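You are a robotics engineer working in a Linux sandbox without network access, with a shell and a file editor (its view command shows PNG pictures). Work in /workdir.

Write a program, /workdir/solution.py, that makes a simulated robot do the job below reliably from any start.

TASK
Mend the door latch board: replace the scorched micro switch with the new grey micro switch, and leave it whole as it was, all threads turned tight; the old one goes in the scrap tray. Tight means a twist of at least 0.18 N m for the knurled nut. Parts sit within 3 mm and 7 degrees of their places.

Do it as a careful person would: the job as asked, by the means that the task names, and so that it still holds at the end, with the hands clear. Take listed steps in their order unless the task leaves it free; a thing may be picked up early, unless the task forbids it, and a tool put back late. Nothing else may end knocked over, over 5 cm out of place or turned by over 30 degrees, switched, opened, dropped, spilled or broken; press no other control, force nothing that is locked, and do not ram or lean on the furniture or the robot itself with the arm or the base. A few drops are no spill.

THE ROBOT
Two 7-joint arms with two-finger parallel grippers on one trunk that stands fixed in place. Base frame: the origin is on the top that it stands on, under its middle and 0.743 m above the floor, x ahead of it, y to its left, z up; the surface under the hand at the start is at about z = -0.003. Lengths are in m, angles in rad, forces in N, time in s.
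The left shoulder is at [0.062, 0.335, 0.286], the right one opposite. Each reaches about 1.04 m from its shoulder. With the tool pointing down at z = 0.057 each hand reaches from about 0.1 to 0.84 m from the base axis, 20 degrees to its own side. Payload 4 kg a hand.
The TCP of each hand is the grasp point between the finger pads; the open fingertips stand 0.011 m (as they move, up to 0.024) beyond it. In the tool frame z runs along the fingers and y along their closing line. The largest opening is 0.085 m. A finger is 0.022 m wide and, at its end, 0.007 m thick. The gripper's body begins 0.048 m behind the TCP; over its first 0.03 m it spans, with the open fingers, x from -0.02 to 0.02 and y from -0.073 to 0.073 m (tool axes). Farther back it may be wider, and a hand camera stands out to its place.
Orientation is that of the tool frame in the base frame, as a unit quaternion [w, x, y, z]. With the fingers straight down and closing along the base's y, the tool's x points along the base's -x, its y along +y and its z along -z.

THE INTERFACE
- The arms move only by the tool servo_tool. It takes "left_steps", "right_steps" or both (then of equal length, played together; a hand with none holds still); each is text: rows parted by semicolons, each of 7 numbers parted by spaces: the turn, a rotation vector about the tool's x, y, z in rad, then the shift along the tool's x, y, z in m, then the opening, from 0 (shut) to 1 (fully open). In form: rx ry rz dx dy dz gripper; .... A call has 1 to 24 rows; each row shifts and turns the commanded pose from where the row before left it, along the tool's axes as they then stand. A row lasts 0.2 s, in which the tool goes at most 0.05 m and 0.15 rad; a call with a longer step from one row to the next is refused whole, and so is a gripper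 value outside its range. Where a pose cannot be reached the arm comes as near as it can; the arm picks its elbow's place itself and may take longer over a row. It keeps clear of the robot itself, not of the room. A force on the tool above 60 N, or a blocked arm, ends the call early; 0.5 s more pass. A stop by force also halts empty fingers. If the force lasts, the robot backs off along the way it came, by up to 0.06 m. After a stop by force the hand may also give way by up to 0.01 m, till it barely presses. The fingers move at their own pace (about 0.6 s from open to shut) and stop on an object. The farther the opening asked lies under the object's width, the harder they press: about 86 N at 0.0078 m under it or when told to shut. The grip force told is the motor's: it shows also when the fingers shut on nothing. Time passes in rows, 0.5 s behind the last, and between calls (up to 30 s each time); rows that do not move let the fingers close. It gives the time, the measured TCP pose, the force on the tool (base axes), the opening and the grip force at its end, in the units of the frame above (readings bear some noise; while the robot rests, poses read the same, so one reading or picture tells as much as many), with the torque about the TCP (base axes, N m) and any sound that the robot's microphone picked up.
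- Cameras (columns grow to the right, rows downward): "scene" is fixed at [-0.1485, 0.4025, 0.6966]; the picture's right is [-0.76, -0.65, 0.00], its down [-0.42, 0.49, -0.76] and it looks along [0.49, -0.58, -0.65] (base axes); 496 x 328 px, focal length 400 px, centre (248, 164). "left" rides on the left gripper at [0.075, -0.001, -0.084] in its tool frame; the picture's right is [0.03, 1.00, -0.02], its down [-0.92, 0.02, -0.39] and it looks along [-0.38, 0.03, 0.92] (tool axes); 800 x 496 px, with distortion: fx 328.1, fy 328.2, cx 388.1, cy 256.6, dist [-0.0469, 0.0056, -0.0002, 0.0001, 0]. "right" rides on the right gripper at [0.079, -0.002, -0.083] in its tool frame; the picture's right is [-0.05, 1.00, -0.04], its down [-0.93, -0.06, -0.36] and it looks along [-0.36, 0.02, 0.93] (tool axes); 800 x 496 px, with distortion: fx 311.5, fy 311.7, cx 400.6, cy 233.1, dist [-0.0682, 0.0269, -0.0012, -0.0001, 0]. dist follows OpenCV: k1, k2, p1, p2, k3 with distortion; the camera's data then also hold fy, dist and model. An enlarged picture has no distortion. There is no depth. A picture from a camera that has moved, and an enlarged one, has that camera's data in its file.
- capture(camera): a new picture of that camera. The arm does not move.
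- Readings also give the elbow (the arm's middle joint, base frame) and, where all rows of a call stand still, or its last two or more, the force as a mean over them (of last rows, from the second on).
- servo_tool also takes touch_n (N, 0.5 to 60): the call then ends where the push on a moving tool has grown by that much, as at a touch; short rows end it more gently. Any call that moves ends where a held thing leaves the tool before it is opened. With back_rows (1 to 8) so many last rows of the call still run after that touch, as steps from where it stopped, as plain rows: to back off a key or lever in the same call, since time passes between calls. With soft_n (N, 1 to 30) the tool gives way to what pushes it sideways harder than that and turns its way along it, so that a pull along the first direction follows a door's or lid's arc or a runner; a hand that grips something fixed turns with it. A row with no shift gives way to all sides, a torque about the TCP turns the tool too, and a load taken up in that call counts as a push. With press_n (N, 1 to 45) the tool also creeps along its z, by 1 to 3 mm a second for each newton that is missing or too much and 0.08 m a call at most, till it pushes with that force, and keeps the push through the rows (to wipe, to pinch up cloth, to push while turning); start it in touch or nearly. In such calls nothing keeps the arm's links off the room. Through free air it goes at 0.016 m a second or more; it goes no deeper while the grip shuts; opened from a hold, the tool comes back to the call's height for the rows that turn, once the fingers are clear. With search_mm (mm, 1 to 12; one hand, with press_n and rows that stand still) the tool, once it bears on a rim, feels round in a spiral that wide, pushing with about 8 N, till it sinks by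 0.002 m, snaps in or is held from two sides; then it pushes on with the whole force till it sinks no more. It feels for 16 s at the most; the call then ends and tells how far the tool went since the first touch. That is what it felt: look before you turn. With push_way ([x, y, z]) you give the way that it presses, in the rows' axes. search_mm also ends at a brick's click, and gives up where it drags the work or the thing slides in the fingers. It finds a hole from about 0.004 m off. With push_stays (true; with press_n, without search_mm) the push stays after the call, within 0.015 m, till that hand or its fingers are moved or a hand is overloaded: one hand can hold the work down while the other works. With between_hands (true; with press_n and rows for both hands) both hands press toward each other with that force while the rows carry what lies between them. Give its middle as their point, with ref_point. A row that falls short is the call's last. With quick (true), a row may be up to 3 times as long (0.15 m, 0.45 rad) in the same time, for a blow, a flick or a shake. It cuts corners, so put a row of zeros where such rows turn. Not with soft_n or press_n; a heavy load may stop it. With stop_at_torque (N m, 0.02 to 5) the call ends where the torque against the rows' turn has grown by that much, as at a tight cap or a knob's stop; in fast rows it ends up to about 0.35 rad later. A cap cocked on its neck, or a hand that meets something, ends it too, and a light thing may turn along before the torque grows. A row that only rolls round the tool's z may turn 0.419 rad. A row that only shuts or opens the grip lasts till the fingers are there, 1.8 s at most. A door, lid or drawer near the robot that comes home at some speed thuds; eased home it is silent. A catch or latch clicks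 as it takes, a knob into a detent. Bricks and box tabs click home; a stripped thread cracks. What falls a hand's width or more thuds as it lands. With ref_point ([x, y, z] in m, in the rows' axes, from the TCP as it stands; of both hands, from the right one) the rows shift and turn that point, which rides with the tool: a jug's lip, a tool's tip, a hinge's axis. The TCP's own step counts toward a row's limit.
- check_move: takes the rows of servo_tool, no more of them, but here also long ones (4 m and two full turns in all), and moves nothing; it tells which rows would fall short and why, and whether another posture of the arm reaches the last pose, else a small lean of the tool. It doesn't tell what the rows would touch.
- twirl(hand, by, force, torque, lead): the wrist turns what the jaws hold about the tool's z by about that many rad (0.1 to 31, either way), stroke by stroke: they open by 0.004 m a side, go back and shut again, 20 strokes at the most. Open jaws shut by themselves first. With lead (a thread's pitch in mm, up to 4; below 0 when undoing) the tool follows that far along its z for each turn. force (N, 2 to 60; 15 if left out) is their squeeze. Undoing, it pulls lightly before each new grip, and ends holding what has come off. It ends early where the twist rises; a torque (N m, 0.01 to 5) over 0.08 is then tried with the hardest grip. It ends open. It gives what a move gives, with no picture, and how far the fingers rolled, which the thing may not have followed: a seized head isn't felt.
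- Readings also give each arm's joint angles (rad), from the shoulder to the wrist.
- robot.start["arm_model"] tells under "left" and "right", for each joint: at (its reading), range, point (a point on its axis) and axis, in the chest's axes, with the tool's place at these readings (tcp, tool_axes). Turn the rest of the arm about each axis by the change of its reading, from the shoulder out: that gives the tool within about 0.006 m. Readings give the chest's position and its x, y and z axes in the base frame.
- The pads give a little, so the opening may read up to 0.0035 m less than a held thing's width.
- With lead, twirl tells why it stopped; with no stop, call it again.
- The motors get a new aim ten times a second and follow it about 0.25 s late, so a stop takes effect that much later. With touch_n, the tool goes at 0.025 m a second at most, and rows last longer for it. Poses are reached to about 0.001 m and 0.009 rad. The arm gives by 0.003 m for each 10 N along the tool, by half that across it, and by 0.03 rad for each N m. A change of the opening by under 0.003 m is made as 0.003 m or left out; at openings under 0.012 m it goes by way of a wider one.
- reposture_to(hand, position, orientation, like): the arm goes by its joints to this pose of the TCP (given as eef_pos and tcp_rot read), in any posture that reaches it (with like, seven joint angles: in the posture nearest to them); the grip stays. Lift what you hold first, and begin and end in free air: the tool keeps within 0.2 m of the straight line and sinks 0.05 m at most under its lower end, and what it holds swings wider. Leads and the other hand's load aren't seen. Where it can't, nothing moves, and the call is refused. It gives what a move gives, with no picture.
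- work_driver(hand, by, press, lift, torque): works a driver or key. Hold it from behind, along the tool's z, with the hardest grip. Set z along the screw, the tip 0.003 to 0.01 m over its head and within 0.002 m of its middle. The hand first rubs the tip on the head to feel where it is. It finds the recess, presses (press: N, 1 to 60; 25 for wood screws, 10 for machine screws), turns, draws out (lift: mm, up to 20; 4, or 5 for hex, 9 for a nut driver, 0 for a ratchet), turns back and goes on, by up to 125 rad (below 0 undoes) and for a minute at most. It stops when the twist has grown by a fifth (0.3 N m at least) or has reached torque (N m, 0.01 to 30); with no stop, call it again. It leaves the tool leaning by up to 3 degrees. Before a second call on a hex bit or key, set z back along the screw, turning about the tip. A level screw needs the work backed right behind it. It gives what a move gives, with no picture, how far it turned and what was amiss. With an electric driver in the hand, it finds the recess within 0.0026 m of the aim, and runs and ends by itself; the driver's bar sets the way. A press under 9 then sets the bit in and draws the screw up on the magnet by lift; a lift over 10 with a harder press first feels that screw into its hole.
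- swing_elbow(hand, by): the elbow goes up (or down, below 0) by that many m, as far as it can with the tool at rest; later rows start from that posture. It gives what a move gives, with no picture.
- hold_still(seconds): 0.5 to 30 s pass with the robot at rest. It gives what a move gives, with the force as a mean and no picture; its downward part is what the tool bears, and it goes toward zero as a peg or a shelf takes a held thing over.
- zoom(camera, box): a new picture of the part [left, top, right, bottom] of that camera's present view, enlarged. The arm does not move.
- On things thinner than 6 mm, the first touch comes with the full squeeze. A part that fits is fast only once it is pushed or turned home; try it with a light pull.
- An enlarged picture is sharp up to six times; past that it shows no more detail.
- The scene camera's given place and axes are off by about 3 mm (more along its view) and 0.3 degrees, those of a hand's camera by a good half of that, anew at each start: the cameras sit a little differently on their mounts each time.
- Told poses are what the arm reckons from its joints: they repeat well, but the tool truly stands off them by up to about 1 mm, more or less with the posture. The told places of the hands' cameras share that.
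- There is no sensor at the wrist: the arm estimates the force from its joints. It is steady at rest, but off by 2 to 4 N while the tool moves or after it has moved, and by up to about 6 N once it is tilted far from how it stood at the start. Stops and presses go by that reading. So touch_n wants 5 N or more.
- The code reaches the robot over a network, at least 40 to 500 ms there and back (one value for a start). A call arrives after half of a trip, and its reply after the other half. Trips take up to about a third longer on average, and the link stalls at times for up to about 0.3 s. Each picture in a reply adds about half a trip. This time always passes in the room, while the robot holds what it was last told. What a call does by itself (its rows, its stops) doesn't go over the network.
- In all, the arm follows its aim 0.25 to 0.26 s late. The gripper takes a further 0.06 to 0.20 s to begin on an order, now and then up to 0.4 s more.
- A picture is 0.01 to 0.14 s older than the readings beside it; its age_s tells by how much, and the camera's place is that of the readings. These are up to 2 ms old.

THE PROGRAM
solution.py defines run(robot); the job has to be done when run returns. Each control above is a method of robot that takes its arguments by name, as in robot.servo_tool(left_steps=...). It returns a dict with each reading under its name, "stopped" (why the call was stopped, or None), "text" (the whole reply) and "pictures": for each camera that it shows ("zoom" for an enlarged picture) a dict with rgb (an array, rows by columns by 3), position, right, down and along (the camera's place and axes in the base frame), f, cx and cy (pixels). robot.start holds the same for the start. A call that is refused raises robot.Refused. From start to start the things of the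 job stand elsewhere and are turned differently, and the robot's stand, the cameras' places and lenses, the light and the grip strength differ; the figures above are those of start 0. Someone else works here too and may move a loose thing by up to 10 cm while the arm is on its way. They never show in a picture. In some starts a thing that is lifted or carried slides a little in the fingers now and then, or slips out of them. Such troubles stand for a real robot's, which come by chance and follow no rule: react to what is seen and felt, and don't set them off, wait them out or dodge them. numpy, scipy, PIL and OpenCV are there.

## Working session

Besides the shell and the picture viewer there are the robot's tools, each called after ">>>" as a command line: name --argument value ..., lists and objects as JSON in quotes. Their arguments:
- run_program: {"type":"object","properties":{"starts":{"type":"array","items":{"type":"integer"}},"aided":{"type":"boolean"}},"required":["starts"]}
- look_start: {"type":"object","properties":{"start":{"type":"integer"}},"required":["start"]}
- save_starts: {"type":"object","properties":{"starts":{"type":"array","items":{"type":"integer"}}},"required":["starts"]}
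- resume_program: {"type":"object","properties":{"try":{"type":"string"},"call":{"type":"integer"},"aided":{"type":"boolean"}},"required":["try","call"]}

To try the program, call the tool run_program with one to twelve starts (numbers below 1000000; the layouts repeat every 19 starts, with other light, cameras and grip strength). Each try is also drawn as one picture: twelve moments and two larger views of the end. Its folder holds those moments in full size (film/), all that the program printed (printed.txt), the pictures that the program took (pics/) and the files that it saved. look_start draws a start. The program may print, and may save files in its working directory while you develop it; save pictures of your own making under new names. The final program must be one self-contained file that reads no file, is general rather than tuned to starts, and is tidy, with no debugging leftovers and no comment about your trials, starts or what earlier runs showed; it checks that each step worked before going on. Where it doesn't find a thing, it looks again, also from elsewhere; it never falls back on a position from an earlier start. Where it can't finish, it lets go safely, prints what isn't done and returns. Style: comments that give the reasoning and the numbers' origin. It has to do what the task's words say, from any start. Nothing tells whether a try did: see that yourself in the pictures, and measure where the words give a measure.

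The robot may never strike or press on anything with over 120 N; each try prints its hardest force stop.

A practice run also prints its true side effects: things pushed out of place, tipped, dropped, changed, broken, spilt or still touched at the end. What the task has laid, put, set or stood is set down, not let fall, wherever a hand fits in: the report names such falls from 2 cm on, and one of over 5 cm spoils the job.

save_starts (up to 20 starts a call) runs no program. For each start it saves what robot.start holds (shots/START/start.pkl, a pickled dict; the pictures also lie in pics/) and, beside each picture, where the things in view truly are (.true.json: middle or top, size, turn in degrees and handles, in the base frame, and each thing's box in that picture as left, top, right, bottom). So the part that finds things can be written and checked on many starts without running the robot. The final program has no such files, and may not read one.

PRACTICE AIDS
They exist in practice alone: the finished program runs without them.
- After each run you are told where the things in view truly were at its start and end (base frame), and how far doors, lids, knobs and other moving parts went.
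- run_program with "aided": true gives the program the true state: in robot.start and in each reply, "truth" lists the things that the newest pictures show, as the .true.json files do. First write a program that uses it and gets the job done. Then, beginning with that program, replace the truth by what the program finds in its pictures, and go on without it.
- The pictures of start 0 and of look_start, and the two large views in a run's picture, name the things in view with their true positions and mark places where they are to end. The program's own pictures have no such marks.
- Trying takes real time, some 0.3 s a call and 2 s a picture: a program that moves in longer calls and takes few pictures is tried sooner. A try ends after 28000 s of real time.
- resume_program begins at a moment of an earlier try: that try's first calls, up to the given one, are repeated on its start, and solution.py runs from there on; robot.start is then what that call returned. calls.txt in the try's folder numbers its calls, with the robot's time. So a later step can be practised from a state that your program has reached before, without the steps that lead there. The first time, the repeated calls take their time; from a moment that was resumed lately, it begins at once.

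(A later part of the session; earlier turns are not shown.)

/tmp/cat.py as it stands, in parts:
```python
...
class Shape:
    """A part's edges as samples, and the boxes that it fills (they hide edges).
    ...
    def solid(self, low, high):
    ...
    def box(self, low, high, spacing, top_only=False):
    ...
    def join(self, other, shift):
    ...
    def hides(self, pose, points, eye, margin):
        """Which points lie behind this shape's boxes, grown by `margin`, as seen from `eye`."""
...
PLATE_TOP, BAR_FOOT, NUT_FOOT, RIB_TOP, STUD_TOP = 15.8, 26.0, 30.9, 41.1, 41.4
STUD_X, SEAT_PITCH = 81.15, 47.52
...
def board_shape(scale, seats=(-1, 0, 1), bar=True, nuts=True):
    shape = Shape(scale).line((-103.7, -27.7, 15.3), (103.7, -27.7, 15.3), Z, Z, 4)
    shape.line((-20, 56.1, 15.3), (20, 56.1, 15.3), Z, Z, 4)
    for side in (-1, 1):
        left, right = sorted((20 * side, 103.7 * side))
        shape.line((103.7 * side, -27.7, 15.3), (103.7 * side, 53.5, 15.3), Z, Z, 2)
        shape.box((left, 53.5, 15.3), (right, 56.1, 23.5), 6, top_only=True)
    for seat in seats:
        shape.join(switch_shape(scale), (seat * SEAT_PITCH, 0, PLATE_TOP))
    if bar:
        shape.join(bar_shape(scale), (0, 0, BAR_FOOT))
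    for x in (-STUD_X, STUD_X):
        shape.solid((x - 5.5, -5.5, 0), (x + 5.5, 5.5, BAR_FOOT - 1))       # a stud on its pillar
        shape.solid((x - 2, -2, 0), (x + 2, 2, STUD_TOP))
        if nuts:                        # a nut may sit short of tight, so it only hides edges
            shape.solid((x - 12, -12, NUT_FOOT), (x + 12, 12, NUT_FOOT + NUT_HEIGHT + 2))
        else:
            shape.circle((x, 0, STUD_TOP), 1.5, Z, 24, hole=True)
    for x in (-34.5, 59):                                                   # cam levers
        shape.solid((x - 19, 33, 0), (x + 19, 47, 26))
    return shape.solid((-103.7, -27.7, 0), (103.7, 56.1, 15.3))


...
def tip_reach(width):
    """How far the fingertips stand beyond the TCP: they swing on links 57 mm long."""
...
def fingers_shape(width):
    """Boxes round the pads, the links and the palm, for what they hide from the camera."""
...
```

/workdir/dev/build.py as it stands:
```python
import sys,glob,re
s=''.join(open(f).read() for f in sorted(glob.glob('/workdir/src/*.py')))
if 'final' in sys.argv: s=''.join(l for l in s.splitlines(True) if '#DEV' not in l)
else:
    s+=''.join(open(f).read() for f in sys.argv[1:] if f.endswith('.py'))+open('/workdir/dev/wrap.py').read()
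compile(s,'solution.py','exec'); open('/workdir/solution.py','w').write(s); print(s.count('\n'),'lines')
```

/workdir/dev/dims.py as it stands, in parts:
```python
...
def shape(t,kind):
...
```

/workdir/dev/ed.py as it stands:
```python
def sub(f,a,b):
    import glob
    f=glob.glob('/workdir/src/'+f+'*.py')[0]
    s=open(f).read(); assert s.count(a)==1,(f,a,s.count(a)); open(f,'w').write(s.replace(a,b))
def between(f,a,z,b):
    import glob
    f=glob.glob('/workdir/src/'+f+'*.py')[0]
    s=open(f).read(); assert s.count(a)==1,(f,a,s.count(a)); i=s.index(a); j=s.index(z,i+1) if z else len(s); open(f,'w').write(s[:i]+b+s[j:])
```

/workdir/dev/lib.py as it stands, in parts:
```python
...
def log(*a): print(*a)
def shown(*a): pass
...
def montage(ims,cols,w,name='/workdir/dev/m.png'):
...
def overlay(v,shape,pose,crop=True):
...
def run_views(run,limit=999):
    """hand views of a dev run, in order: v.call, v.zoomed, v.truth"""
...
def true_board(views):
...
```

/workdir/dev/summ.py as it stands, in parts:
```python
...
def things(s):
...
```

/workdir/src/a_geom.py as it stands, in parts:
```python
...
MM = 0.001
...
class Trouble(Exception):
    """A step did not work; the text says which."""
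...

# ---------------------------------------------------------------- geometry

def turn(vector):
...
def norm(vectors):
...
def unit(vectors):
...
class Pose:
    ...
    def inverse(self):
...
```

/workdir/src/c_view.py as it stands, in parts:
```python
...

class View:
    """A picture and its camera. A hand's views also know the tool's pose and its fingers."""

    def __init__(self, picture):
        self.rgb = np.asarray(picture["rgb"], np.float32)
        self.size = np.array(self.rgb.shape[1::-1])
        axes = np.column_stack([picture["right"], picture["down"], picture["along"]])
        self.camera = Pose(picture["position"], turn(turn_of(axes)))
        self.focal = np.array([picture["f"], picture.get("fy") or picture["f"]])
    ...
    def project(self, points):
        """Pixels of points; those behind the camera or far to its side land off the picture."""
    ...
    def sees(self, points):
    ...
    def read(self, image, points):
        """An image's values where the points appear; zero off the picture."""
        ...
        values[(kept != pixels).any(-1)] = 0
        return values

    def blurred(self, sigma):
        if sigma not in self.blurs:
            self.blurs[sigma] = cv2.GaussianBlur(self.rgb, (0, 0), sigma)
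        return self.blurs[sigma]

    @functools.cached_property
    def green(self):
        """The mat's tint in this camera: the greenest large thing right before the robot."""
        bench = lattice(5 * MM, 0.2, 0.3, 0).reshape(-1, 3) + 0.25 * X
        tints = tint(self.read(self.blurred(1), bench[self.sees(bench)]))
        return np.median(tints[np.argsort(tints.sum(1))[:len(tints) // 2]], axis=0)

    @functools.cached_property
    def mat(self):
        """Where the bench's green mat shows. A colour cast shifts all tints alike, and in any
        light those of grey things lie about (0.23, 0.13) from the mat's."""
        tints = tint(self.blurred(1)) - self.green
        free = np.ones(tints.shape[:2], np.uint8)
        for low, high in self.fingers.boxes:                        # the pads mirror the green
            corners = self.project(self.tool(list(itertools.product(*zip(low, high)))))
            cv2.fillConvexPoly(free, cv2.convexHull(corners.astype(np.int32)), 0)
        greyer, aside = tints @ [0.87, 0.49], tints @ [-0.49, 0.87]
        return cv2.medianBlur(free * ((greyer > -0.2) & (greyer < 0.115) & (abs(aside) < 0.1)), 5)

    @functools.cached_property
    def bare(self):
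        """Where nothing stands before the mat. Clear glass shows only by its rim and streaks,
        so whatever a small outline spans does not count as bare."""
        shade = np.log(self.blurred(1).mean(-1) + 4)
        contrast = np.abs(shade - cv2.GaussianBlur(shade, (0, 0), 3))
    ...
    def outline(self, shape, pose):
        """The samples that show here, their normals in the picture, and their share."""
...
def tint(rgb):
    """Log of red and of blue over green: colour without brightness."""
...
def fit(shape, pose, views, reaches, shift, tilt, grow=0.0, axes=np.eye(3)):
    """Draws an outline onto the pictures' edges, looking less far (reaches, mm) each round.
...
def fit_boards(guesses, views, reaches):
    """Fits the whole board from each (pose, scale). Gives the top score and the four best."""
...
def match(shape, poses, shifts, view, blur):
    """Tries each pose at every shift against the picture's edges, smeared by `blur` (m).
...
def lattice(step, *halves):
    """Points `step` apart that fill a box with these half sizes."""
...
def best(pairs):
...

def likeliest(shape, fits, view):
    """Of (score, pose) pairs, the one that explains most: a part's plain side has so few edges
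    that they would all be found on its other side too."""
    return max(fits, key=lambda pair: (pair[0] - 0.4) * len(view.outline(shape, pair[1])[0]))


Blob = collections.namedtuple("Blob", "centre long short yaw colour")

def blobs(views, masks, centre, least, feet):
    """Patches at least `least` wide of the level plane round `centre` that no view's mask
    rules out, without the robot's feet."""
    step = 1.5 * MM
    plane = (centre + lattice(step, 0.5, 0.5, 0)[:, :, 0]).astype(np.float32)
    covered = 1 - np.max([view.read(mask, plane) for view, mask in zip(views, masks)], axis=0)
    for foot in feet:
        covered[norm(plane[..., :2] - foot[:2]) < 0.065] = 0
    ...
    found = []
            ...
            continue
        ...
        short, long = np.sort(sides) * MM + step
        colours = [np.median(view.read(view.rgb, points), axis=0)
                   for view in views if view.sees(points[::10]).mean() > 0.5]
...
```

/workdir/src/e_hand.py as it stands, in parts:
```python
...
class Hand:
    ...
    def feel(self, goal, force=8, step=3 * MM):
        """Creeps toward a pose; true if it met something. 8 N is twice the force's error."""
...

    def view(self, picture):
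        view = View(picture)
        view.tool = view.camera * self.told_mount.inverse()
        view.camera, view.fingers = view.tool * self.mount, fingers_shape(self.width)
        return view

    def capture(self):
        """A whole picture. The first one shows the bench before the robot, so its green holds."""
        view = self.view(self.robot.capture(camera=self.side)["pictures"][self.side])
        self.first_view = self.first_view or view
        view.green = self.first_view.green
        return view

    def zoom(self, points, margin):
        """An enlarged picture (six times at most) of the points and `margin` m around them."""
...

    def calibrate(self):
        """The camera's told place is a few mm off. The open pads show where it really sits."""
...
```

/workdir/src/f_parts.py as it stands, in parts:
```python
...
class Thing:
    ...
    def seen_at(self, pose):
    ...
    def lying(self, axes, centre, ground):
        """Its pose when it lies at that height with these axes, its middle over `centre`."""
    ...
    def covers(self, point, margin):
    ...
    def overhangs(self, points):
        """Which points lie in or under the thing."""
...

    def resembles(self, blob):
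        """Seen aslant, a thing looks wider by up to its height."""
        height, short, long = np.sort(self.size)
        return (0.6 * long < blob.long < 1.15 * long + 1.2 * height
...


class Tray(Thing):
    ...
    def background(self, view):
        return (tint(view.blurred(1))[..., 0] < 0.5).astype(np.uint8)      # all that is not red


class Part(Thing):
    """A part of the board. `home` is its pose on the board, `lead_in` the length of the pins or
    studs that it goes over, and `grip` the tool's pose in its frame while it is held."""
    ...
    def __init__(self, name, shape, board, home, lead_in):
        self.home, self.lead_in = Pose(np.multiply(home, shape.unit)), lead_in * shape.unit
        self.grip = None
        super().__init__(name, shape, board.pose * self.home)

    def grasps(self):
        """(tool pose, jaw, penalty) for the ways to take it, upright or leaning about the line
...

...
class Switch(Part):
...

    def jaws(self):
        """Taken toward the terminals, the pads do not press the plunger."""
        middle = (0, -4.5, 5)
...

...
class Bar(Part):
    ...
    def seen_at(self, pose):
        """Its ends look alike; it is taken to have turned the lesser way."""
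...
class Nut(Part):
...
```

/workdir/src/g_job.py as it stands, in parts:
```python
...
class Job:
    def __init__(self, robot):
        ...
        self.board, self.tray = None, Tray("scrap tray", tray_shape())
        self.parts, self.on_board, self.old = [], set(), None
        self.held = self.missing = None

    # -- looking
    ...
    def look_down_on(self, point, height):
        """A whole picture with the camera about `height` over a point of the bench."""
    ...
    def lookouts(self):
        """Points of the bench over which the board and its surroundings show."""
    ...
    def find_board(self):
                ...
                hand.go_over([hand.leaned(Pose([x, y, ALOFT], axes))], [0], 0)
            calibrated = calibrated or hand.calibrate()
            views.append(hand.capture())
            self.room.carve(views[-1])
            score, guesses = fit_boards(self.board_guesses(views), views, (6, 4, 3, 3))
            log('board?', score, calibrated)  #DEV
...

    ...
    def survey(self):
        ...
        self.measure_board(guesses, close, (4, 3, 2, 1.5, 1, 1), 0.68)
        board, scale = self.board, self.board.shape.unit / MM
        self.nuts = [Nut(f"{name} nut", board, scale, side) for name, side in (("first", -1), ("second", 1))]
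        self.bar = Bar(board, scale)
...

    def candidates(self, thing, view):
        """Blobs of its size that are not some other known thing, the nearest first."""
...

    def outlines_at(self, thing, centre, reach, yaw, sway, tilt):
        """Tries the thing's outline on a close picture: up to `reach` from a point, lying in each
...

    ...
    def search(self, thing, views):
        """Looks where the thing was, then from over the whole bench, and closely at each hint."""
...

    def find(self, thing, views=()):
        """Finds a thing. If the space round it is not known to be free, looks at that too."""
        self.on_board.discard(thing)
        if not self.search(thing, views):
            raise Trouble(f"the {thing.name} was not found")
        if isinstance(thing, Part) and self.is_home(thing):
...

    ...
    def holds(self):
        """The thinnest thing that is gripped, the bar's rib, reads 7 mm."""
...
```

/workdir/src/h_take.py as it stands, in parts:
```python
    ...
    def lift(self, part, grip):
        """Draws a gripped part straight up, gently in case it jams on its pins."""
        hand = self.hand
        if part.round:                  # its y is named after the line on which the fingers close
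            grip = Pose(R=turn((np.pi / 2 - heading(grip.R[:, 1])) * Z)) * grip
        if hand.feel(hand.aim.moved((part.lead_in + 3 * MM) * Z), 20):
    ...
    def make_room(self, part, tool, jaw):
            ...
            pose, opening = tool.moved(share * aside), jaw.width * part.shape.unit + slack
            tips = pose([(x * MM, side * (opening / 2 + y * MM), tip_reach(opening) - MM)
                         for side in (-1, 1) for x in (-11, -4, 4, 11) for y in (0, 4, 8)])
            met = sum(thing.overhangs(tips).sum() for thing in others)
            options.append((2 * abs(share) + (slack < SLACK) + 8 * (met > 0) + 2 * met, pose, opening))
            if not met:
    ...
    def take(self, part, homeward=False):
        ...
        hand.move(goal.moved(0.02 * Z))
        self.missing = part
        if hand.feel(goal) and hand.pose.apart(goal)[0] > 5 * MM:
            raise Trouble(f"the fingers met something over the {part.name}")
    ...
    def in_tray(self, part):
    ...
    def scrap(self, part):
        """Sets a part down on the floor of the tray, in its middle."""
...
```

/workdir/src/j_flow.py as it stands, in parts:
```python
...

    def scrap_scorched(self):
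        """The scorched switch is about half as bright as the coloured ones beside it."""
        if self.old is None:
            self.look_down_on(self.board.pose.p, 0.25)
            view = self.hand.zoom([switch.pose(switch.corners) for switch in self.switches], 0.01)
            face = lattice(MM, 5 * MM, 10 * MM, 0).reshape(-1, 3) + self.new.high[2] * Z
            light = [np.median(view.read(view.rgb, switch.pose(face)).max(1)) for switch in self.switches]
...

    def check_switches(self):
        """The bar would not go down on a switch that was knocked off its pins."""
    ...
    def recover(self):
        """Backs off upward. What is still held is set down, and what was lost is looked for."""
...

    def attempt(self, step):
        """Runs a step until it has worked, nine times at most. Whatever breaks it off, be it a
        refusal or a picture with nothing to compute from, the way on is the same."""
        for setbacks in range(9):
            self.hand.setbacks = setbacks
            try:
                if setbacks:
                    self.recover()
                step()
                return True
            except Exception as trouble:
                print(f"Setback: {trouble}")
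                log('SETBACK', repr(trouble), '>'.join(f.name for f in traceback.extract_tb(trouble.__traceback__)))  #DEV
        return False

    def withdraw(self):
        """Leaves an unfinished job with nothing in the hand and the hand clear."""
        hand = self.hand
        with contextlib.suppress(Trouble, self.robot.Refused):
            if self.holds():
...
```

```bash
cd /workdir && f(){ grep "DROPPED\|recogn\|comb2\|SETB\|sight\|held" runs/022_start$1/log.txt | grep -v "'drop" | sed 's/\[[0-9. ]\{30,\}\]//' | cut -c5-130; }; f 97 | awk '/DROPPED second/{c++} c>=1' | head -24; echo == 104;  grep -B3 -A8 "SETBACK.*\(left the tool\|slipped\)" runs/022_start104/log.txt | cut -c1-170
```

```text
DROPPED second nut [0.287 -0.218 0.1]
comb2 second nut score 0.75 [0.281 -0.196 0.034]  ERR [94.7 -107.1 -10.1] yaw -141.7/-175.0 tilt 88.4/0
sight second nut score 0.20 [0.282 -0.198 0.034] [0.92 -2.18 0.28] ERR [95.9 -109.6 -9.8] yaw -138.7/-175.0 tilt 88.4/0
recognise second nut score 0.23 [0.111 -0.299 0.012]  ERR [-65.2 -197.6 -31.6] yaw -117.1/-175.0 tilt 90.0/0
comb2 second nut score 0.79 [0.279 -0.195 0.021]  ERR [93.4 -106.5 -22.9] yaw -133.9/-175.0 tilt 87.5/0
sight second nut score 0.28 [0.28 -0.197 0.021] [0.11 -1.6 -0.2] ERR [93.3 -107.9 -23.1] yaw -136.2/-175.0 tilt 87.5/0
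comb2 second nut score 0.79 [0.303 -0.178 0.016]  ERR [129 -78.3 -27] yaw 29.7/-175.0 tilt 81.1/0
sight second nut score 0.39 [0.302 -0.176 0.015] [-0.59 1.36 -0.56] ERR [128.6 -77.2 -27.5] yaw 27.4/-175.0 tilt 81.1/0
SETBACK Trouble('the fingers met something over the second nut') attempt><lambda>>fit_in>take
comb2 second nut score 0.43 [0.319 -0.171 0.008]  ERR [133.3 -81.7 -34.3] yaw -132.2/-175.0 tilt 77.2/0
comb2 second nut score 0.48 [0.249 -0.197 0.024]  ERR [74.5 -98.2 -21.6] yaw 27.7/-175.0 tilt 99.3/0
comb2 second nut score 0.49 [0.287 -0.206 0.019]  ERR [100.6 -117.2 -24.3] yaw 51.3/-175.0 tilt 81.4/0
comb2 second nut score 0.49 [0.301 -0.15 0.034]  ERR [126.5 -51 -13.1] yaw -129.8/-175.0 tilt 110.6/0
comb2 second nut score 0.43 [0.331 -0.185 -0.004]  ERR [157 -85.3 -48.1] yaw 70.1/-175.0 tilt 88.8/0
comb2 second nut score 0.43 [0.261 -0.196 0.034]  ERR [74.7 -107.4 -7.6] yaw -122.1/-175.0 tilt 75.7/0
comb2 second nut score 0.63 [0.26 -0.095 0.017]  ERR [73.8 -6.1 -26.4] yaw 57.5/-175.0 tilt 87.7/0
sight second nut score 0.25 [0.26 -0.095 0.017] [-0.3 0.25 -0.39] ERR [73.9 -6.3 -26.8] yaw 62.1/-175.0 tilt 87.7/0
comb2 second nut score 0.53 [0.246 -0.108 0.009]  ERR [71.7 -8.7 -34.8] yaw 46.3/-175.0 tilt 90.8/0
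comb2 second nut score 0.66 [0.18 -0.094 0.036]  ERR [0.3 0.1 0.4] yaw 128.0/-175.0 tilt 1.0/0
sight second nut score 0.91 [0.18 -0.094 0.036] [-0.61 0.21 -0.28] ERR [-0.3 0.2 0.1] yaw 57.5/-175.0 tilt 0.0/0
held second nut score 0.94 [0.18 -0.094 0.064] [-0.37 -0.03 0.39] [0 -0.01 0] ERR [-0.4 -0.6 0.4] yaw -100.0/-174.0 tilt 0.4/1
held second nut score 0.88 [0.286 -0.218 0.067] [-0.12 -0.01 0.11] [0 -0.01 0] ERR [0.7 0 0.6] yaw 18.0/-56.0 tilt 0.5/0
sight second nut score 0.84 [0.286 -0.218 0.036] [0.04 -0.39 -0.45] ERR [0.5 -0.2 -0.2] yaw 18.0/-56.0 tilt 0.0/0
sight scrap tray score 0.99 [0.111 0.087 -0] [-0.48 0.31 -0.02] ERR [0.4 0.7 0.1] yaw 136.4/-43.0 tilt 0.0/0
== 104
    held scorched switch score 0.89 [0.225 -0.208 0.043] [0.46 -0.06 0.11] [-0 0 -0] ERR [-0.8 0.5 -0.3] yaw 178.8/179.0 tilt 0.3/0
    go_over 5 12 cost 0.02479 gap [0.041 0.2] route gap [0.035 0.105] top 0.1094 [0.367 -0.857 0.109 0.38 0.004 -0.005]
287 t605 servo l 15 0.00  [234.4 -184.6 110.4] F [0 0 1.1] Tz -0.03 w 0.0 28.9 q3,7 [0.26 -1.02] el [0.12 0.05 0.6] ['stopped in row 4 (left hand): the held thing left th
    SETBACK Trouble('stopped in row 4 (left hand): the held thing left the tool; the commanded pose is now the measured one') attempt>scrap_scorched>scrap>go_over>_follow
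288 t607 servo l 3 0.00  [234.1 -184.5 110] F [1.4 -0.3 1.4] Tz 0.07 w 0.0 29.4 q3,7 [0.26 -1.02] el [0.11 0.05 0.59] 
289 t608 servo l 2 0.14  [234 -184.5 110] F [1.4 -0.3 1.4] Tz 0.06 w 0.012 0.1 q3,7 [0.26 -1.02] el [0.11 0.05 0.59] 
290 t610 servo l 5 0.14  [234.3 -184.4 140.4] F [-0.1 -0.2 0.3] Tz -0.13 w 0.012 0.3 q3,7 [0.27 -1.03] el [0.11 0.06 0.61] 
    go_over 90 135 cost 0.1018 gap [0.144 0.078] route gap [0.092 0.078] top 0.2056 [0.514 -1.346 0.206 1.109 0.134 -0.067]
292 t613 servo l 8 1.00  [174.7 -171.3 205.7] F [0.4 0.5 1.2] Tz 0.05 w 0.0852 0.1 q3,7 [0.29 -1.12] el [0.06 0.11 0.65] 
    go_over 75 135 cost 0.09563 gap [0.102 0.112] route gap [0.102 0.078] top 0.2056 [0.489 -1.305 0.166 0.568 0.081 -0.126]
295 t617 servo l 9 1.00  [188.9 -142 165.6] F [-0.9 -1 1.3] Tz -0.01 w 0.0852 0.0 q3,7 [0.13 -0.61] el [0.09 0.13 0.66] 
    comb scorched switch score 0.88 [0.224 -0.207 0.014] [0.88 0.54 0.31 0.48 0.35 0.39 0.67 0.42 0.31 0.42] ERR [-1.7 0.3 -1] yaw 178.4/179.0 tilt 4.7/0
--
739 t1447 servo l 2 0.00  [149.4 -242.1 29.5] F [1.7 -0.4 2] Tz 0.01 w 0.0228 35.9 q3,7 [0.63 -2.79] el [-0.01 0 0.54] 
740 t1449 servo l 3 0.00 {'touch_n': 20} [149.2 -241.5 37.7] F [1 -0.5 0.2] Tz -0.05 w 0.0228 36.0 q3,7 [0.64 -2.8] el [-0.01 0.01 0.55] 
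741 t1450 servo l 4 0.00  [149.2 -241.7 57.9] F [1 -1.2 1.3] Tz -0.11 w 0.0 28.7 q3,7 [0.67 -2.82] el [-0.02 0.02 0.56] ['stopped in row 4 (left hand): the held thing lef
    SETBACK Trouble('the second nut slipped out of the fingers') attempt><lambda>>fit_in>take>close_on>lift>sight_held
742 t1452 servo l 3 0.00  [149.2 -241.8 57.8] F [1 -1.2 1.3] Tz -0.12 w 0.0 28.8 q3,7 [0.67 -2.82] el [-0.02 0.02 0.56] 
743 t1454 servo l 2 0.14  [149.2 -241.7 57.8] F [1 -1.2 1.2] Tz -0.13 w 0.012 0.1 q3,7 [0.67 -2.82] el [-0.02 0.02 0.56] 
744 t1455 servo l 5 0.14  [148.7 -241.8 88.2] F [0.9 -1.4 0.7] Tz -0.03 w 0.012 0.0 q3,7 [0.74 -2.83] el [-0.02 0.03 0.57] 
745 t1457 swing l 1  {'by': 0.2} [148.7 -242 88.1] F [0.8 -1 1.2] Tz -0.13 w 0.012 0.0 q3,7 [0.55 -2.97] el [0.01 0.04 0.58] 
    go_over 15 135 cost 0.3721 gap [0.142 0.047] route gap [0.069 0.015] top 0.2056 [0.579 -1.302 0.206 -1.613 -0.15 0.006]
747 t1463 servo l 22 1.00  [214.3 -228.1 205.6] F [2.6 0.6 0] Tz 0.06 w 0.0852 0.0 q3,7 [0.54 -1.18] el [0.09 0.04 0.59] 
    recognise second nut score 0.91 [0.157 -0.24 0.009] [0.9 0.91 0.34 0.3 0.79 0.8 0.27 0.23 0.31 0.34] 
    go_over 0 18 cost 10.13 gap [0.016 0.052] route gap [0.046 0.047] top 0.2056 [0.557 -1.411 0.057 -2.908 0.136 -0.573]
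```

```bash
cd /workdir && grep -B5 -A14 -m1 "SETBACK.*fell short" runs/022_start100/log.txt | cut -c1-330; grep -B7 -A6 "does not lift" runs/022_start105/log.txt | cut -c1-170
```

```text
534 t925 servo l 24 1.00  [142.4 -134.7 162.6] F [0.4 -0.5 -0.1] Tz -0.13 w 0.0852 0.1 q3,7 [-0.14 0.82] el [0.13 0.13 0.65] 
535 t929 servo l 17 1.00  [237.1 -301.8 122.2] F [1.1 0.6 -0.1] Tz 0.1 w 0.0852 0.0 q3,7 [-0.31 1.59] el [0.22 0.01 0.5] 
    comb2 first nut score 0.67 [0.145 -0.257 0.01] [0.67 0.63 0.45 0.47 0.23 0.27 0.22 0.24 0.21 0.2] ERR [93.5 -56.5 1.7] yaw -4.4/-72.0 tilt 90.7/0
    go_over 17 18 cost 93.26 gap [-0.014 0.054] route gap [-0.014 0.033] top 0.2225 [0.596 -1.389 0.051 -1.734 -0.969 0.16]
539 t934 servo l 20 0.44  [167.7 -256.9 65.8] F [0.5 7 27.3] Tz -0.07 w 0.0388 4.9 q3,7 [-0.61 2.07] el [0.34 0.02 0.35] 
    SETBACK Trouble('the arm fell short of its aim') attempt><lambda>>fit_in>take>go_over>_follow2>follow
540 t935 servo l 3 0.44  [167.7 -256.9 65.7] F [0.8 6.8 27.5] Tz -0.07 w 0.0388 5.0 q3,7 [-0.61 2.06] el [0.34 0.02 0.35] 
541 t937 servo l 2 0.59  [167.4 -256.5 65.7] F [-0.1 0.5 2.9] Tz -0.02 w 0.0512 0.0 q3,7 [-0.61 2.06] el [0.34 0.02 0.35] 
542 t939 servo l 5 0.59  [167 -256 81.4] F [0.4 1.5 1.5] Tz 0.13 w 0.0512 0.0 q3,7 [-0.61 2.06] el [0.34 0.03 0.37] 
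    go_over 17 18 cost 93.75 gap [-0.014 0.054] route gap [-0.014 0.053] top 0.0814 [0.596 -1.389 0.051 -1.734 -0.969 0.16]
544 t941 servo l 5 0.44  [167.6 -257 65.7] F [-0.6 6.6 26] Tz 0.08 w 0.0388 5.2 q3,7 [-0.61 2.06] el [0.34 0.02 0.35] 
    SETBACK Trouble('the arm fell short of its aim') attempt><lambda>>fit_in>take>go_over>_follow2>follow
545 t942 servo l 3 0.44  [167.6 -257 65.7] F [-0.6 6.3 26.3] Tz 0.05 w 0.0388 4.7 q3,7 [-0.61 2.06] el [0.34 0.02 0.35] 
546 t944 servo l 2 0.59  [167.3 -256.9 65.6] F [-0.1 0.3 2.9] Tz 0.09 w 0.0512 0.1 q3,7 [-0.62 2.06] el [0.34 0.02 0.35] 
547 t945 servo l 5 0.59  [166.6 -256.2 81.4] F [0.1 0.8 2.2] Tz 0.0 w 0.0512 0.1 q3,7 [-0.62 2.06] el [0.34 0.03 0.37] 
    go_over 17 18 cost 94.9 gap [-0.014 0.054] route gap [-0.014 0.053] top 0.0814 [0.596 -1.389 0.051 -1.734 -0.969 0.16]
549 t947 servo l 5 0.44  [167.8 -256.9 65.7] F [-0.7 7.2 26] Tz -0.07 w 0.0388 4.8 q3,7 [-0.62 2.06] el [0.34 0.02 0.35] 
    SETBACK Trouble('the arm fell short of its aim') attempt><lambda>>fit_in>take>go_over>_follow2>follow
550 t948 servo l 3 0.44  [167.8 -257 65.7] F [-0.4 6.8 26.1] Tz -0.11 w 0.0388 4.8 q3,7 [-0.62 2.06] el [0.34 0.02 0.35] 
551 t950 servo l 2 0.59  [167.8 -257 65.5] F [0.7 1.5 3.1] Tz 0.11 w 0.0512 0.0 q3,7 [-0.62 2.06] el [0.34 0.02 0.35] 
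603 t1118 servo l 17 0.40  [215.7 -136.3 53.7] F [-0.8 2.5 2.5] Tz 0.12 w 0.0347 0.1 q3,7 [0.61 -1.33] el [0.05 0.02 0.58] 
    sight second nut score 0.80 [0.215 -0.136 -0.006] [-0.39 0.21 0.27] ERR [-0.2 -0.2 0.1] yaw -169.4/-3.0 tilt 0.0/0
605 t1120 servo l 2 0.40  [215.1 -136.1 44.8] F [-0.9 2.1 1.1] Tz 0.2 w 0.0347 0.0 q3,7 [0.6 -1.32] el [0.05 0.02 0.57] 
606 t1121 servo l 7 0.40 {'touch_n': 8} [215.1 -137.2 24.5] F [1.4 0.4 3.8] Tz 0.44 w 0.0347 0.4 q3,7 [0.57 -1.31] el [0.06 0.01 0.56] 
607 t1123 servo l 2 0.00  [215.5 -138.3 25.1] F [1.3 -4.6 2.3] Tz 0.0 w 0.0221 55.7 q3,7 [0.57 -1.3] el [0.06 0.01 0.56] 
608 t1124 servo l 3 0.00 {'touch_n': 20} [215.3 -138.5 26.7] F [2.3 -8.4 -9.9] Tz -0.06 w 0.0221 55.5 q3,7 [0.57 -1.3] el [0.06 0.01 0.56] 
609 t1125 servo l 1 0.00  [215.2 -138.5 26.7] F [1 -5.1 0.3] Tz -0.02 w 0.0221 56.0 q3,7 [0.57 -1.3] el [0.06 0.01 0.56] 
    SETBACK Trouble('the second nut does not lift off') attempt><lambda>>fit_in>take>close_on>lift
610 t1126 servo l 3 0.00  [215.2 -138.5 26.7] F [0.9 -5.1 0.1] Tz -0.01 w 0.0221 55.4 q3,7 [0.57 -1.3] el [0.06 0.01 0.56] 
611 t1128 servo l 2 0.40  [215.2 -138.5 26.6] F [-0.4 -0.2 2.3] Tz 0.09 w 0.034 0.0 q3,7 [0.57 -1.3] el [0.06 0.01 0.56] 
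612 t1129 servo l 4 0.40  [214.9 -136 57] F [1.4 0.2 0.8] Tz 0.09 w 0.034 0.1 q3,7 [0.6 -1.33] el [0.05 0.03 0.58] 
613 t1131 swing l 1  {'by': 0.2} [214.9 -136.1 57.1] F [-0.4 1.9 1.6] Tz 0.14 w 0.034 0.2 q3,7 [0.36 -1.52] el [0.09 0.04 0.59] 
    go_over 75 135 cost 0.3048 gap [0.14 0.13] route gap [0.037 0.13] top 0.1961 [0.431 -1.316 0.196 0.566 0.08 -0.127]
615 t1135 servo l 19 1.00  [167.7 -88.5 195.9] F [1.6 0.2 1.5] Tz 0.13 w 0.0851 0.1 q3,7 [0.13 -0.65] el [0.08 0.19 0.68] 
```

```bash
cd /workdir && cat > dev/t5.py <<'E'
exec(open('/workdir/dev/lib.py').read())
np.set_printoptions(precision=2)
ims=[]
for run in sorted(glob.glob('runs/019_*'))[:10]+sorted(glob.glob('runs/020_*')):
    if '84' in run: continue
    A=run_views(run,30); B,s=true_board(A); g=[v for v in A if not v.zoomed][0].green
    close=[v for v in A if v.zoomed][1:3]
    sc,G=fit_boards([(B,s)],close,(4,3,2,1.5,1,1)); B,s=G[0]; sh=board_shape(s)
    def col(P):
        P=B(P*s); return np.median(np.concatenate([v.read(v.rgb,P[v.sees(P)&~sh.hides(B,P+0.6*MM*Z,v.camera.p,0.3*MM)]) for v in close]),axis=0)
    out=''
    for seat in (-1,0,1):
        c=col(lattice(MM,6*MM,12*MM,0).reshape(-1,3)+np.array([seat*SEAT_PITCH,0,PLATE_TOP+10.1])*MM); out+=' %3d %s'%(c.max(),tint(c)-g-[.23,.13])
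    ring=np.array([[np.cos(a)*8+STUD_X,np.sin(a)*8,49] for a in range(20)])*MM
    c=col(ring); p=col(np.array([(x,y,15.8) for x in range(-95,96,10) for y in (20,25)])*MM)
    W=[v for v in A if not v.zoomed]
    for v in W: v.green=g
    print(run[-4:],out,'nut %d plate %d'%(c.max(),p.max()),'mat',[int(f([np.median(v.rgb[v.mat>0][:,1]) for v in W])) for f in (min,max)])
    ims.append(close[0].rgb)
montage(ims[:6],3,560)
E
python3 dev/t5.py
```

```text
rt76  103 [0.82 0.14]  64 [ 0.19 -0.08] 104 [-0.22  0.46] nut 61 plate 143 mat [99, 123]
rt78  156 [ 0.64 -0.28]  80 [ 0.02 -0.11] 120 [-0.2   0.36] nut 91 plate 189 mat [117, 132]
rt80   97 [ 0.81 -0.04]  45 [0.17 0.05]  69 [-0.12  0.5 ] nut 42 plate 103 mat [70, 105]
rt82   88 [ 0.7  -0.23]  49 [ 0.13 -0.15]  83 [-0.16  0.52] nut 47 plate 104 mat [101, 124]
rt85  146 [0.86 0.24]  85 [ 0.2  -0.07] 104 [-0.14  0.41] nut 89 plate 202 mat [130, 159]
rt86   86 [ 0.67 -0.26]  50 [ 0.15 -0.22]  82 [-0.12  0.39] nut 50 plate 99 mat [90, 114]
rt88  148 [0.84 0.2 ]  74 [0.16 0.03] 118 [-0.18  0.39] nut 73 plate 175 mat [125, 146]
rt89  105 [ 0.62 -0.21]  53 [ 0.04 -0.18]  80 [-0.3   0.32] nut 61 plate 152 mat [104, 133]
rt90   94 [ 0.59 -0.13]  61 [0.14 0.  ]  83 [-0.03  0.45] nut 55 plate 128 mat [98, 115]
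t101   80 [ 0.63 -0.08]  49 [ 0.08 -0.15]  64 [-0.16  0.47] nut 46 plate 116 mat [99, 129]
t102  140 [0.68 0.23]  80 [0.06 0.06] 124 [-0.22  0.35] nut 65 plate 170 mat [88, 101]
t103  103 [ 0.57 -0.04]  54 [ 0.03 -0.11]  75 [-0.2   0.34] nut 44 plate 122 mat [79, 92]
t106  109 [0.98 0.09]  60 [ 0.26 -0.16]  72 [-0.16  0.4 ] nut 70 plate 154 mat [82, 105]
t110  114 [0.75 0.22]  63 [0.16 0.11]  81 [-0.11  0.42] nut 60 plate 130 mat [87, 105]
t111   92 [ 0.94 -0.53]  47 [ 0.13 -0.35]  86 [-0.12  0.52] nut 56 plate 108 mat [89, 113]
t112   69 [0.71 0.02]  44 [ 0.22 -0.05]  61 [-0.06  0.53] nut 51 plate 109 mat [83, 121]
rt98   80 [ 0.6  -0.05]  46 [ 0.08 -0.16]  63 [-0.22  0.37] nut 46 plate 95 mat [73, 92]
```

View /workdir/dev/m.png

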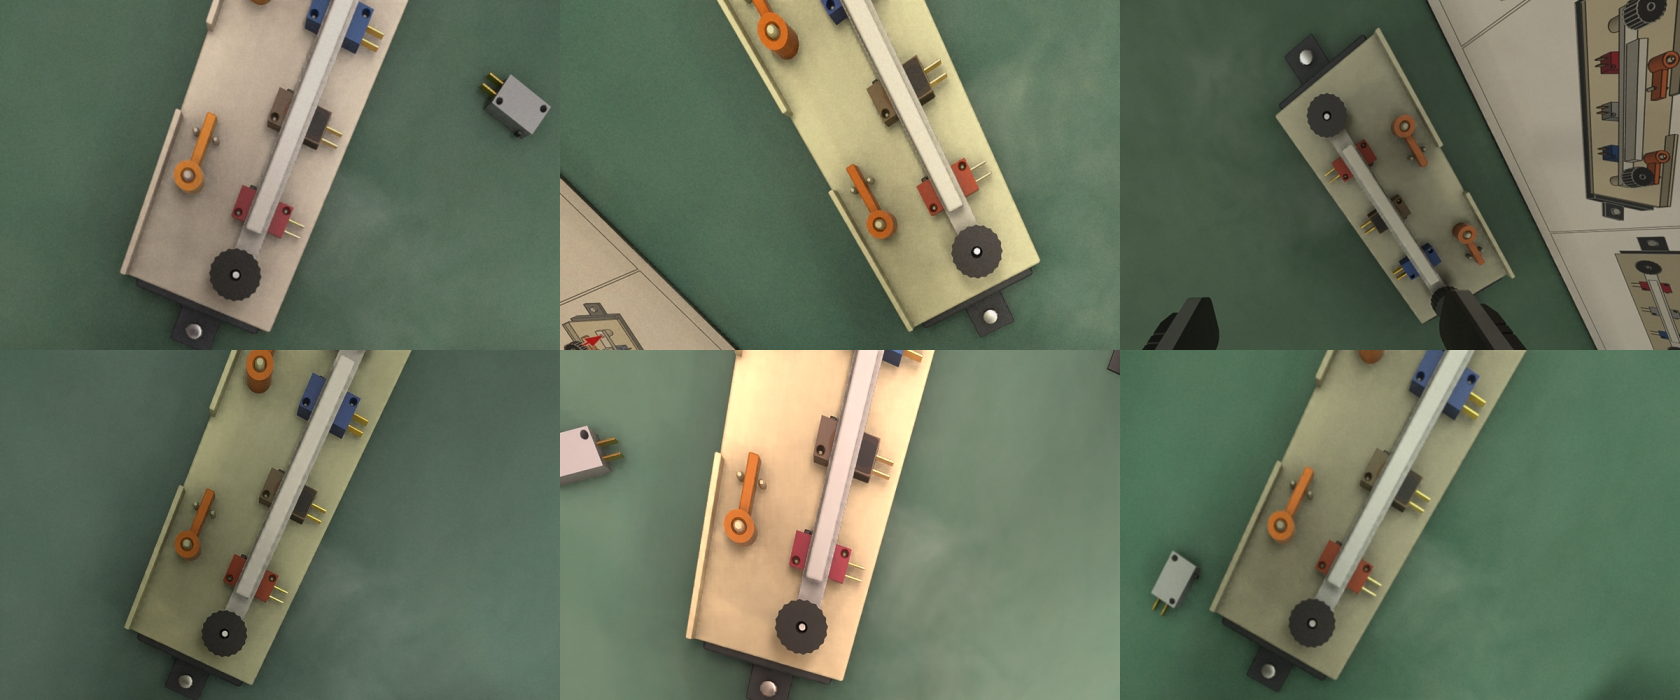

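```bash
cd /workdir && python3 - <<'E'
exec(open('/workdir/dev/ed.py').read())
between('c_','''    @functools.cached_property
    def mat(self):''','''    @functools.cached_property
    def bare(self):''','''    @functools.cached_property
    def greenish(self):
        """Where the tint is the mat's, give or take less than half of the way to grey."""
        tints, toward = tint(self.blurred(1)) - self.green, unit(GREY)
        greyer, aside = tints @ toward, tints @ [-toward[1], toward[0]]
        return (greyer > -0.2) & (greyer < 0.115) & (abs(aside) < 0.1)

    @functools.cached_property
    def mat(self):
        """Where the bench's mat shows; not in the pads, which mirror its green."""
        mat = self.greenish.astype(np.uint8)
        for low, high in self.fingers.boxes:
            corners = self.project(self.tool(list(itertools.product(*zip(low, high)))))
            cv2.fillConvexPoly(mat, cv2.convexHull(corners.astype(np.int32)), 0)
        return cv2.medianBlur(mat, 5)

''')
sub('c_','''class View:''','''# A colour cast shifts all tints alike: in any light, grey lies about this far from the mat's green.
GREY = np.array([0.23, 0.13])


class View:''')
between('e_','''    def view(self, picture):''','''    def zoom(''','''    def view(self, picture):
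        """The camera's first picture shows the bench before the robot, so its green holds."""
        view = View(picture)
        view.tool = view.camera * self.told_mount.inverse()
        view.camera, view.fingers = view.tool * self.mount, fingers_shape(self.width)
        self.first_view = self.first_view or view
        view.green = self.first_view.green
        return view

    def capture(self):
        return self.view(self.robot.capture(camera=self.side)["pictures"][self.side])

''')
sub('g_','''            calibrated = calibrated or hand.calibrate()
            views.append(hand.capture())
''','''            views.append(hand.capture())
            calibrated = calibrated or hand.calibrate()
''')
sub('b_','''        shape.box((left, 53.5, 15.3), (right, 56.1, 23.5), 6, top_only=True)
''','''        shape.box((left, 53.5, 15.3), (right, 56.1, 23.5), 6, top_only=True)
        shape.solid((118 * side - 15, 3, 0), (118 * side + 15, 26, 7))      # the clamps' lugs
''')
sub('b_',"    return shape.solid((-103.7, -27.7, 0), (103.7, 56.1, 15.3))","    return shape.solid((-103.7, -27.7, 0), (103.7, 56.1, 15.3)).solid((-110, -24, 0), (110, 52, 12))")
# parts
sub('f_','''    def resembles(self, blob):
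        """Seen aslant''','''    def may_show(self, view):
        """The pixels whose colour could be its own."""
        return ~view.greenish

    def fills(self, view, pose):
        """Whether the picture has its colour where its body would be."""
        low, high = self.shape.boxes[0]
        body = (low + high) / 2 + lattice(0.13, 0.4, 0.4, 0.4).reshape(-1, 3) * (high - low)
        return view.read(self.may_show(view), pose(body)).mean() > 0.7

    def resembles(self, blob):
        """Seen aslant''')
sub('f_','''      # all that is not red
''','''      # all that is not red

    def fills(self, view, pose):
        return True
''')
sub('f_',"        self.grip = None\n","        self.grip = self.colour = None\n")
sub('f_','''    def grasps(self):''','''    def note_colour(self, views, cover=None):
        """Its colour is that of its upper face, without what `cover` hides of it."""
        low, high = self.shape.boxes[0]
        face = self.pose((low + high) / 2 + lattice(0.07, 0.42, 0.42, 0.42).reshape(-1, 3) * (high - low))
        face, colours = face[face[:, 2] > face[:, 2].max() - MM], []
        for view in views:
            hidden = cover is not None and cover.shape.hides(cover.pose, face, view.camera.p, MM)
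            colours += list(view.read(view.rgb, face[view.sees(face) > hidden]))
        if not colours:
            raise Trouble(f"the {self.name} is hidden")
        self.colour = np.median(colours, axis=0)

    def vividness(self, view):
        return norm(tint(self.colour) - view.green - GREY)

    def grasps(self):''')
sub('f_','''    def resembles(self, blob):
        return super().resembles(blob) and np.abs(tint(blob.colour)).max() < 0.8
''','''    def may_show(self, view):
        """The one that has not been seen yet is grey. Blue and red lie 0.4 to 1 from that."""
        own = view.green + GREY if self.colour is None else tint(self.colour)
        alike = norm(tint(view.blurred(1)) - own) < 0.24 + 0.25 * norm(own - view.green - GREY)
        return alike & ~view.greenish
''')
sub('f_','''    def vividness(self, view):
        return norm(tint(self.colour) - view.green - GREY)

''','')
sub('f_','''    def jaws(self):
        level =''','''    def may_show(self, view):
        """The light differs by a fifth or so across the bench."""
        return view.blurred(1).max(-1) < 1.4 * self.colour.max()

    def jaws(self):
        level =''')
sub('c_','"centre long short yaw colour")','"centre long short yaw")')
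between('c_','''        colours = [np.median(view.read(view.rgb, points), axis=0)''',None,'''        if any(view.sees(points[::10]).mean() > 0.5 for view in views):
            found.append(Blob(np.array([*np.multiply(middle, MM), centre[2]]), long, short, yaw))
    return found
''')
# job
between('g_','''        board, scale = self.board, self.board.shape.unit / MM
        self.nuts =''','''    def candidates(''','''        self.list_parts(close)
        for thing in (self.tray, self.new):
            self.find(thing, views)

    def list_parts(self, views):
        """The scorched switch is both darker and duller than the coloured ones beside it."""
        board, scale = self.board, self.board.shape.unit / MM
        self.nuts = [Nut("first nut", board, scale, -1), Nut("second nut", board, scale, 1)]
        self.bar = Bar(board, scale)
        self.switches = [Switch("sound switch", board, scale, seat) for seat in (-1, 0, 1)]
        for part in (*self.nuts, *self.switches):
            part.note_colour(views, self.bar)
        glow = [switch.colour.max() * (0.1 + norm(tint(switch.colour) - views[0].green - GREY))
                for switch in self.switches]
        log('glow', glow)  #DEV
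        if min(glow) > 0.85 * np.median(glow):
            raise Trouble("the scorched switch cannot be told from the others")
        self.old = self.switches[int(np.argmin(glow))]
        self.new = Switch("new switch", board, scale, int(np.argmin(glow)) - 1)
        self.old.name, self.new.pose = "scorched switch", None
        self.on_board = {*self.nuts, self.bar, *self.switches}
        self.parts = [*self.nuts, self.bar, *self.switches, self.new]

''')
between('g_','''    def outlines_at(''','''    def find(self''','''    def plausible(self, thing, fits, view):
        """The fits as (score, pose), without those of the wrong colour or on some other part."""
        others = [part.pose(part.middle) for part in self.parts if part is not thing and part.pose]
        return [(score, pose) for pose, _, score in fits if score > 0.4 and thing.fills(view, pose)
                and all(norm(pose(thing.middle) - other) > 9 * MM for other in others)]

    def outlines_at(self, thing, centre, reach, yaw, sway, tilt):
        """Tries the thing's outline on a close picture: up to `reach` from a point, lying in each
        of its ways, turned within `sway` of `yaw` or of its right angles. Gives the picture and
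        the plausible fits."""
        radius, blur = thing.size.max() / 2, max(MM, thing.shape.error)
        ground = self.board.pose.p[2] + PLATE_TOP * self.board.shape.unit * self.board.covers(centre, 0)
        centre = np.array([*centre[:2], ground + thing.middle[2]])
        view = self.hand.zoom(centre, radius + reach + 0.004)
        shifts = lattice(1.5 * blur, reach, reach, 0)[:, :, 0]
        shifts = shifts[ndimage.binary_erosion(view.read(thing.may_show(view), centre + shifts),
                                               border_value=1)]
        if not len(shifts):
            return view, []
        starts = []
        for rest, quarter in itertools.product(thing.rests, range(4)):
            yaws = yaw + quarter * np.pi / 2 + lattice(2 * blur / radius, sway)[:, 0]
            poses = [thing.lying(turn(angle * Z) @ rest, centre, ground) for angle in yaws]
            starts.append(best(match(thing.shape, poses, shifts, view, blur)))
        starts.sort(key=lambda pair: -pair[0])
        reaches = np.array([2, 2, 1.5, 1, 0.7]) * blur / MM
        fits = [fit(thing.shape, pose, [view], reaches, (2, 2, 1), (tilt, tilt, 0.1), thing.play)
                for _, pose in starts[:12]]
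        return view, self.plausible(thing, fits, view)

    def recognise(self, thing, blob):
        """Whether a patch on the mat is the thing; its pose is then noted."""
        view, fits = self.outlines_at(thing, blob.centre, 6 * max(MM, thing.shape.error), blob.yaw,
                                      16 * MM / thing.size.max(), 0)
        if not fits: log('recognise nothing', thing.name, blob.centre)  #DEV
        return self.accept(thing, fits, view, 0.6)

    @staticmethod
    def accept(thing, fits, view, passing):
        """Notes the fit that explains most, if it is good enough. The score alone would not do:
        a part's plain side has so few edges that they would all be found on its other side too."""
        score, pose = max(fits, default=(0, None), key=lambda pair: (
            (pair[0] - 0.4) * len(view.outline(thing.shape, pair[1])[0])))
        if fits: shown(('recognise ' if passing == 0.6 else 'comb2 ') + thing.name, view, thing.shape, pose, score, [round(f[0], 2) for f in fits])  #DEV
        if score > passing:
            thing.seen_at(pose)
        return score > passing

    def comb(self, part, around):
        """A part that lies on or against something makes no patch of its own, and may lie aslant.
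        Its outline is tried all round a point; a second picture then settles height and slant."""
        whole, found = self.look_down_on(around, 0.26), []
        reach = max(0.03, part.size.max() / 3)
        tile = lattice(5 * MM, reach, reach, 0) + 0.015 * Z
        spots = around + lattice(2 * reach, 0.12, 0.12, 0).reshape(-1, 3)
        mask = part.may_show(whole) & ~whole.greenish
        for spot in sorted(spots, key=lambda spot: norm(spot - around)):
            if (whole.sees(spot + tile) & whole.read(mask, spot + tile)).sum() >= 4:
                view, fits = self.outlines_at(part, spot, reach, 0, np.pi / 4, 0.25)
                found += [(*best(fits), fits, view)] if fits else []
                if fits: shown('comb ' + part.name, view, part.shape, found[-1][1], found[-1][0])  #DEV
                if fits and found[-1][0] > 0.88:
                    break
        for _, pose, fits, first in sorted(found, key=lambda entry: -entry[0])[:3]:
            place = np.array([*pose.p[:2], around[2]])
            self.look_down_on(place + 0.08 * unit((place - first.camera.p) * [1, 1, 0]), 0.22)
            second = self.hand.zoom(pose(part.corners), 0.015)
            along_ray = lattice(MM, 0.025) * unit(first.camera.p - pose.p)
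            starts = match(part.shape, [pose for _, pose in fits], along_ray, second, MM)
            fits = [fit(part.shape, pose, [first, second], (3, 2, 2, 1.5, 1, 0.7), (2, 2, 4),
                        (0.2, 0.2, 0.1)) for _, pose in starts]
            if self.accept(part, self.plausible(part, fits, first), second, 0.65):
                return True
        return False

    def follow_hints(self, thing, hints, visited):
        """Looks closely where the thing may be, first where most hints agree."""
        for _ in range(4):
            hints = [a for a in hints if norm(a - self.board.pose.p) < 0.5
                     and all(norm(a - b) > 0.04 for b in visited)]
            if not hints:
                break
            point = hints[np.argmax([(norm(a - hints) < 0.02).sum() for a in hints])]
            visited.append(point)
            with contextlib.suppress(NoWay):
                seen = self.candidates(thing, self.look_down_on(point, 0.3))[:4]
                if any(norm(blob.centre - point) < 0.2 and self.recognise(thing, blob) for blob in seen):
                    return True
                hints += [blob.centre for blob in seen]
        return False

    def searches(self, thing, views):
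        """Looks where the thing was, then from over the whole bench, then among other things.
        Yields for each look whether it was found."""
        visited, last = [], [np.array([*thing.pose.p[:2], self.board.pose.p[2]])] if thing.pose else []
        hints = [blob.centre for view in views for blob in self.candidates(thing, view)]
        yield self.follow_hints(thing, hints + last, visited)
        with contextlib.suppress(NoWay):
            yield last and thing is not self.tray and self.comb(thing, last[0])
        stops = [*self.lookouts(), *self.board.pose([(-0.3, -0.2, 0), (0, -0.2, 0), (0.3, -0.2, 0)])]
        for point in stops:
            with contextlib.suppress(NoWay):
                seen = self.candidates(thing, self.look_down_on(point, 0.46))
                yield self.follow_hints(thing, [blob.centre for blob in seen], visited)
        if thing is not self.tray:
            for point in (self.board.pose.p, self.tray.pose.p, *stops):
                with contextlib.suppress(NoWay):
                    yield self.comb(thing, point)

''')
sub('g_',"        if not self.search(thing, views):\n            raise Trouble(","        if not any(self.searches(thing, views)):\n            raise Lost(")
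between('c_','def likeliest(','Blob = collections','')
sub('a_','''# ---------------------------------------------------------------- geometry''','''class Lost(Trouble):
    """A thing is nowhere on the bench."""


# ---------------------------------------------------------------- geometry''')
between('j_','''    def scrap_scorched(self):''','''    def check_switches''','''    def scrap_scorched(self):
        """One that has slipped into the tray is set down anew, unless it cannot be got at."""
        if self.hand.setbacks < 4 or not self.in_tray(self.old):
            self.scrap(self.old)

''')
between('j_','''    def attempt(self, step):''','''    def withdraw''','''    def attempt(self, step):
        """Runs a step until it has worked: nine times at most, or until the whole bench has been
        searched in vain twice. Whatever breaks it off, be it a refusal or a picture with nothing
        to compute from, the way on is the same."""
        troubles = []
        while len(troubles) < 9 and sum(isinstance(trouble, Lost) for trouble in troubles) < 2:
            self.hand.setbacks = len(troubles)
            try:
                if troubles:
                    self.recover()
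                step()
                return True
            except Exception as trouble:
                print(f"Setback: {trouble}")
                log('SETBACK', repr(trouble), '>'.join(f.name for f in traceback.extract_tb(trouble.__traceback__)))  #DEV
                troubles.append(trouble)
        return False

''')
sub('g_',"        self.parts, self.on_board, self.old = [], set(), None\n        self.held = self.missing = None\n","        self.parts, self.nuts, self.switches, self.on_board = [], [], [], set()\n        self.bar = self.old = self.new = self.held = self.missing = None\n")
sub('h_','''            tips = pose([(x * MM, side * (opening / 2 + y * MM), tip_reach(opening) - MM)
                         for side in (-1, 1) for x in (-11, -4, 4, 11) for y in (0, 4, 8)])
            met = sum(thing.overhangs(tips).sum() for thing in others)
''','''            fingers = pose([(x * MM, side * (opening / 2 + y * MM), tip_reach(opening) - z * MM)
                            for side in (-1, 1) for x in (-11, -4, 4, 11)
                            for y, z in ((0, 1), (4, 1), (8, 1), (2, 20), (12, 20), (22, 42))])
            met = sum(thing.overhangs(fingers).sum() for thing in others)
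''')
sub('h_','''        hand = self.hand
        for _ in range(3):
            poses, penalties, choices''','''        hand, self.missing = self.hand, part
        for _ in range(3):
            poses, penalties, choices''')
sub('h_','''        self.missing = part
        if hand.feel(goal)''','''        if hand.feel(goal)''')
E
python3 dev/build.py dev/x_drop.py && python3 dev/names.py; cat > dev/t6.py <<'E'
exec(open('/workdir/dev/lib.py').read())
A=run_views('runs/019_start78',30); B,s=true_board(A); close=[v for v in A if v.zoomed][1:3]
sc,G=fit_boards([(B,s)],close,(4,3,2,1.5,1,1)); B,s=G[0]; sh=board_shape(s,(),False,False); o=Shape(s)
for lo,hi in sh.boxes: o.box(lo/sh.unit,hi/sh.unit,3)
o.boxes=[]
montage([overlay(v,o,B,False) for v in close],2,800)
E
python3 dev/t6.py
```

```text
1927 lines
undefined set() attrs set() unused {'__getattr__', 'n', '_', '__mul__', '__call__'}
```

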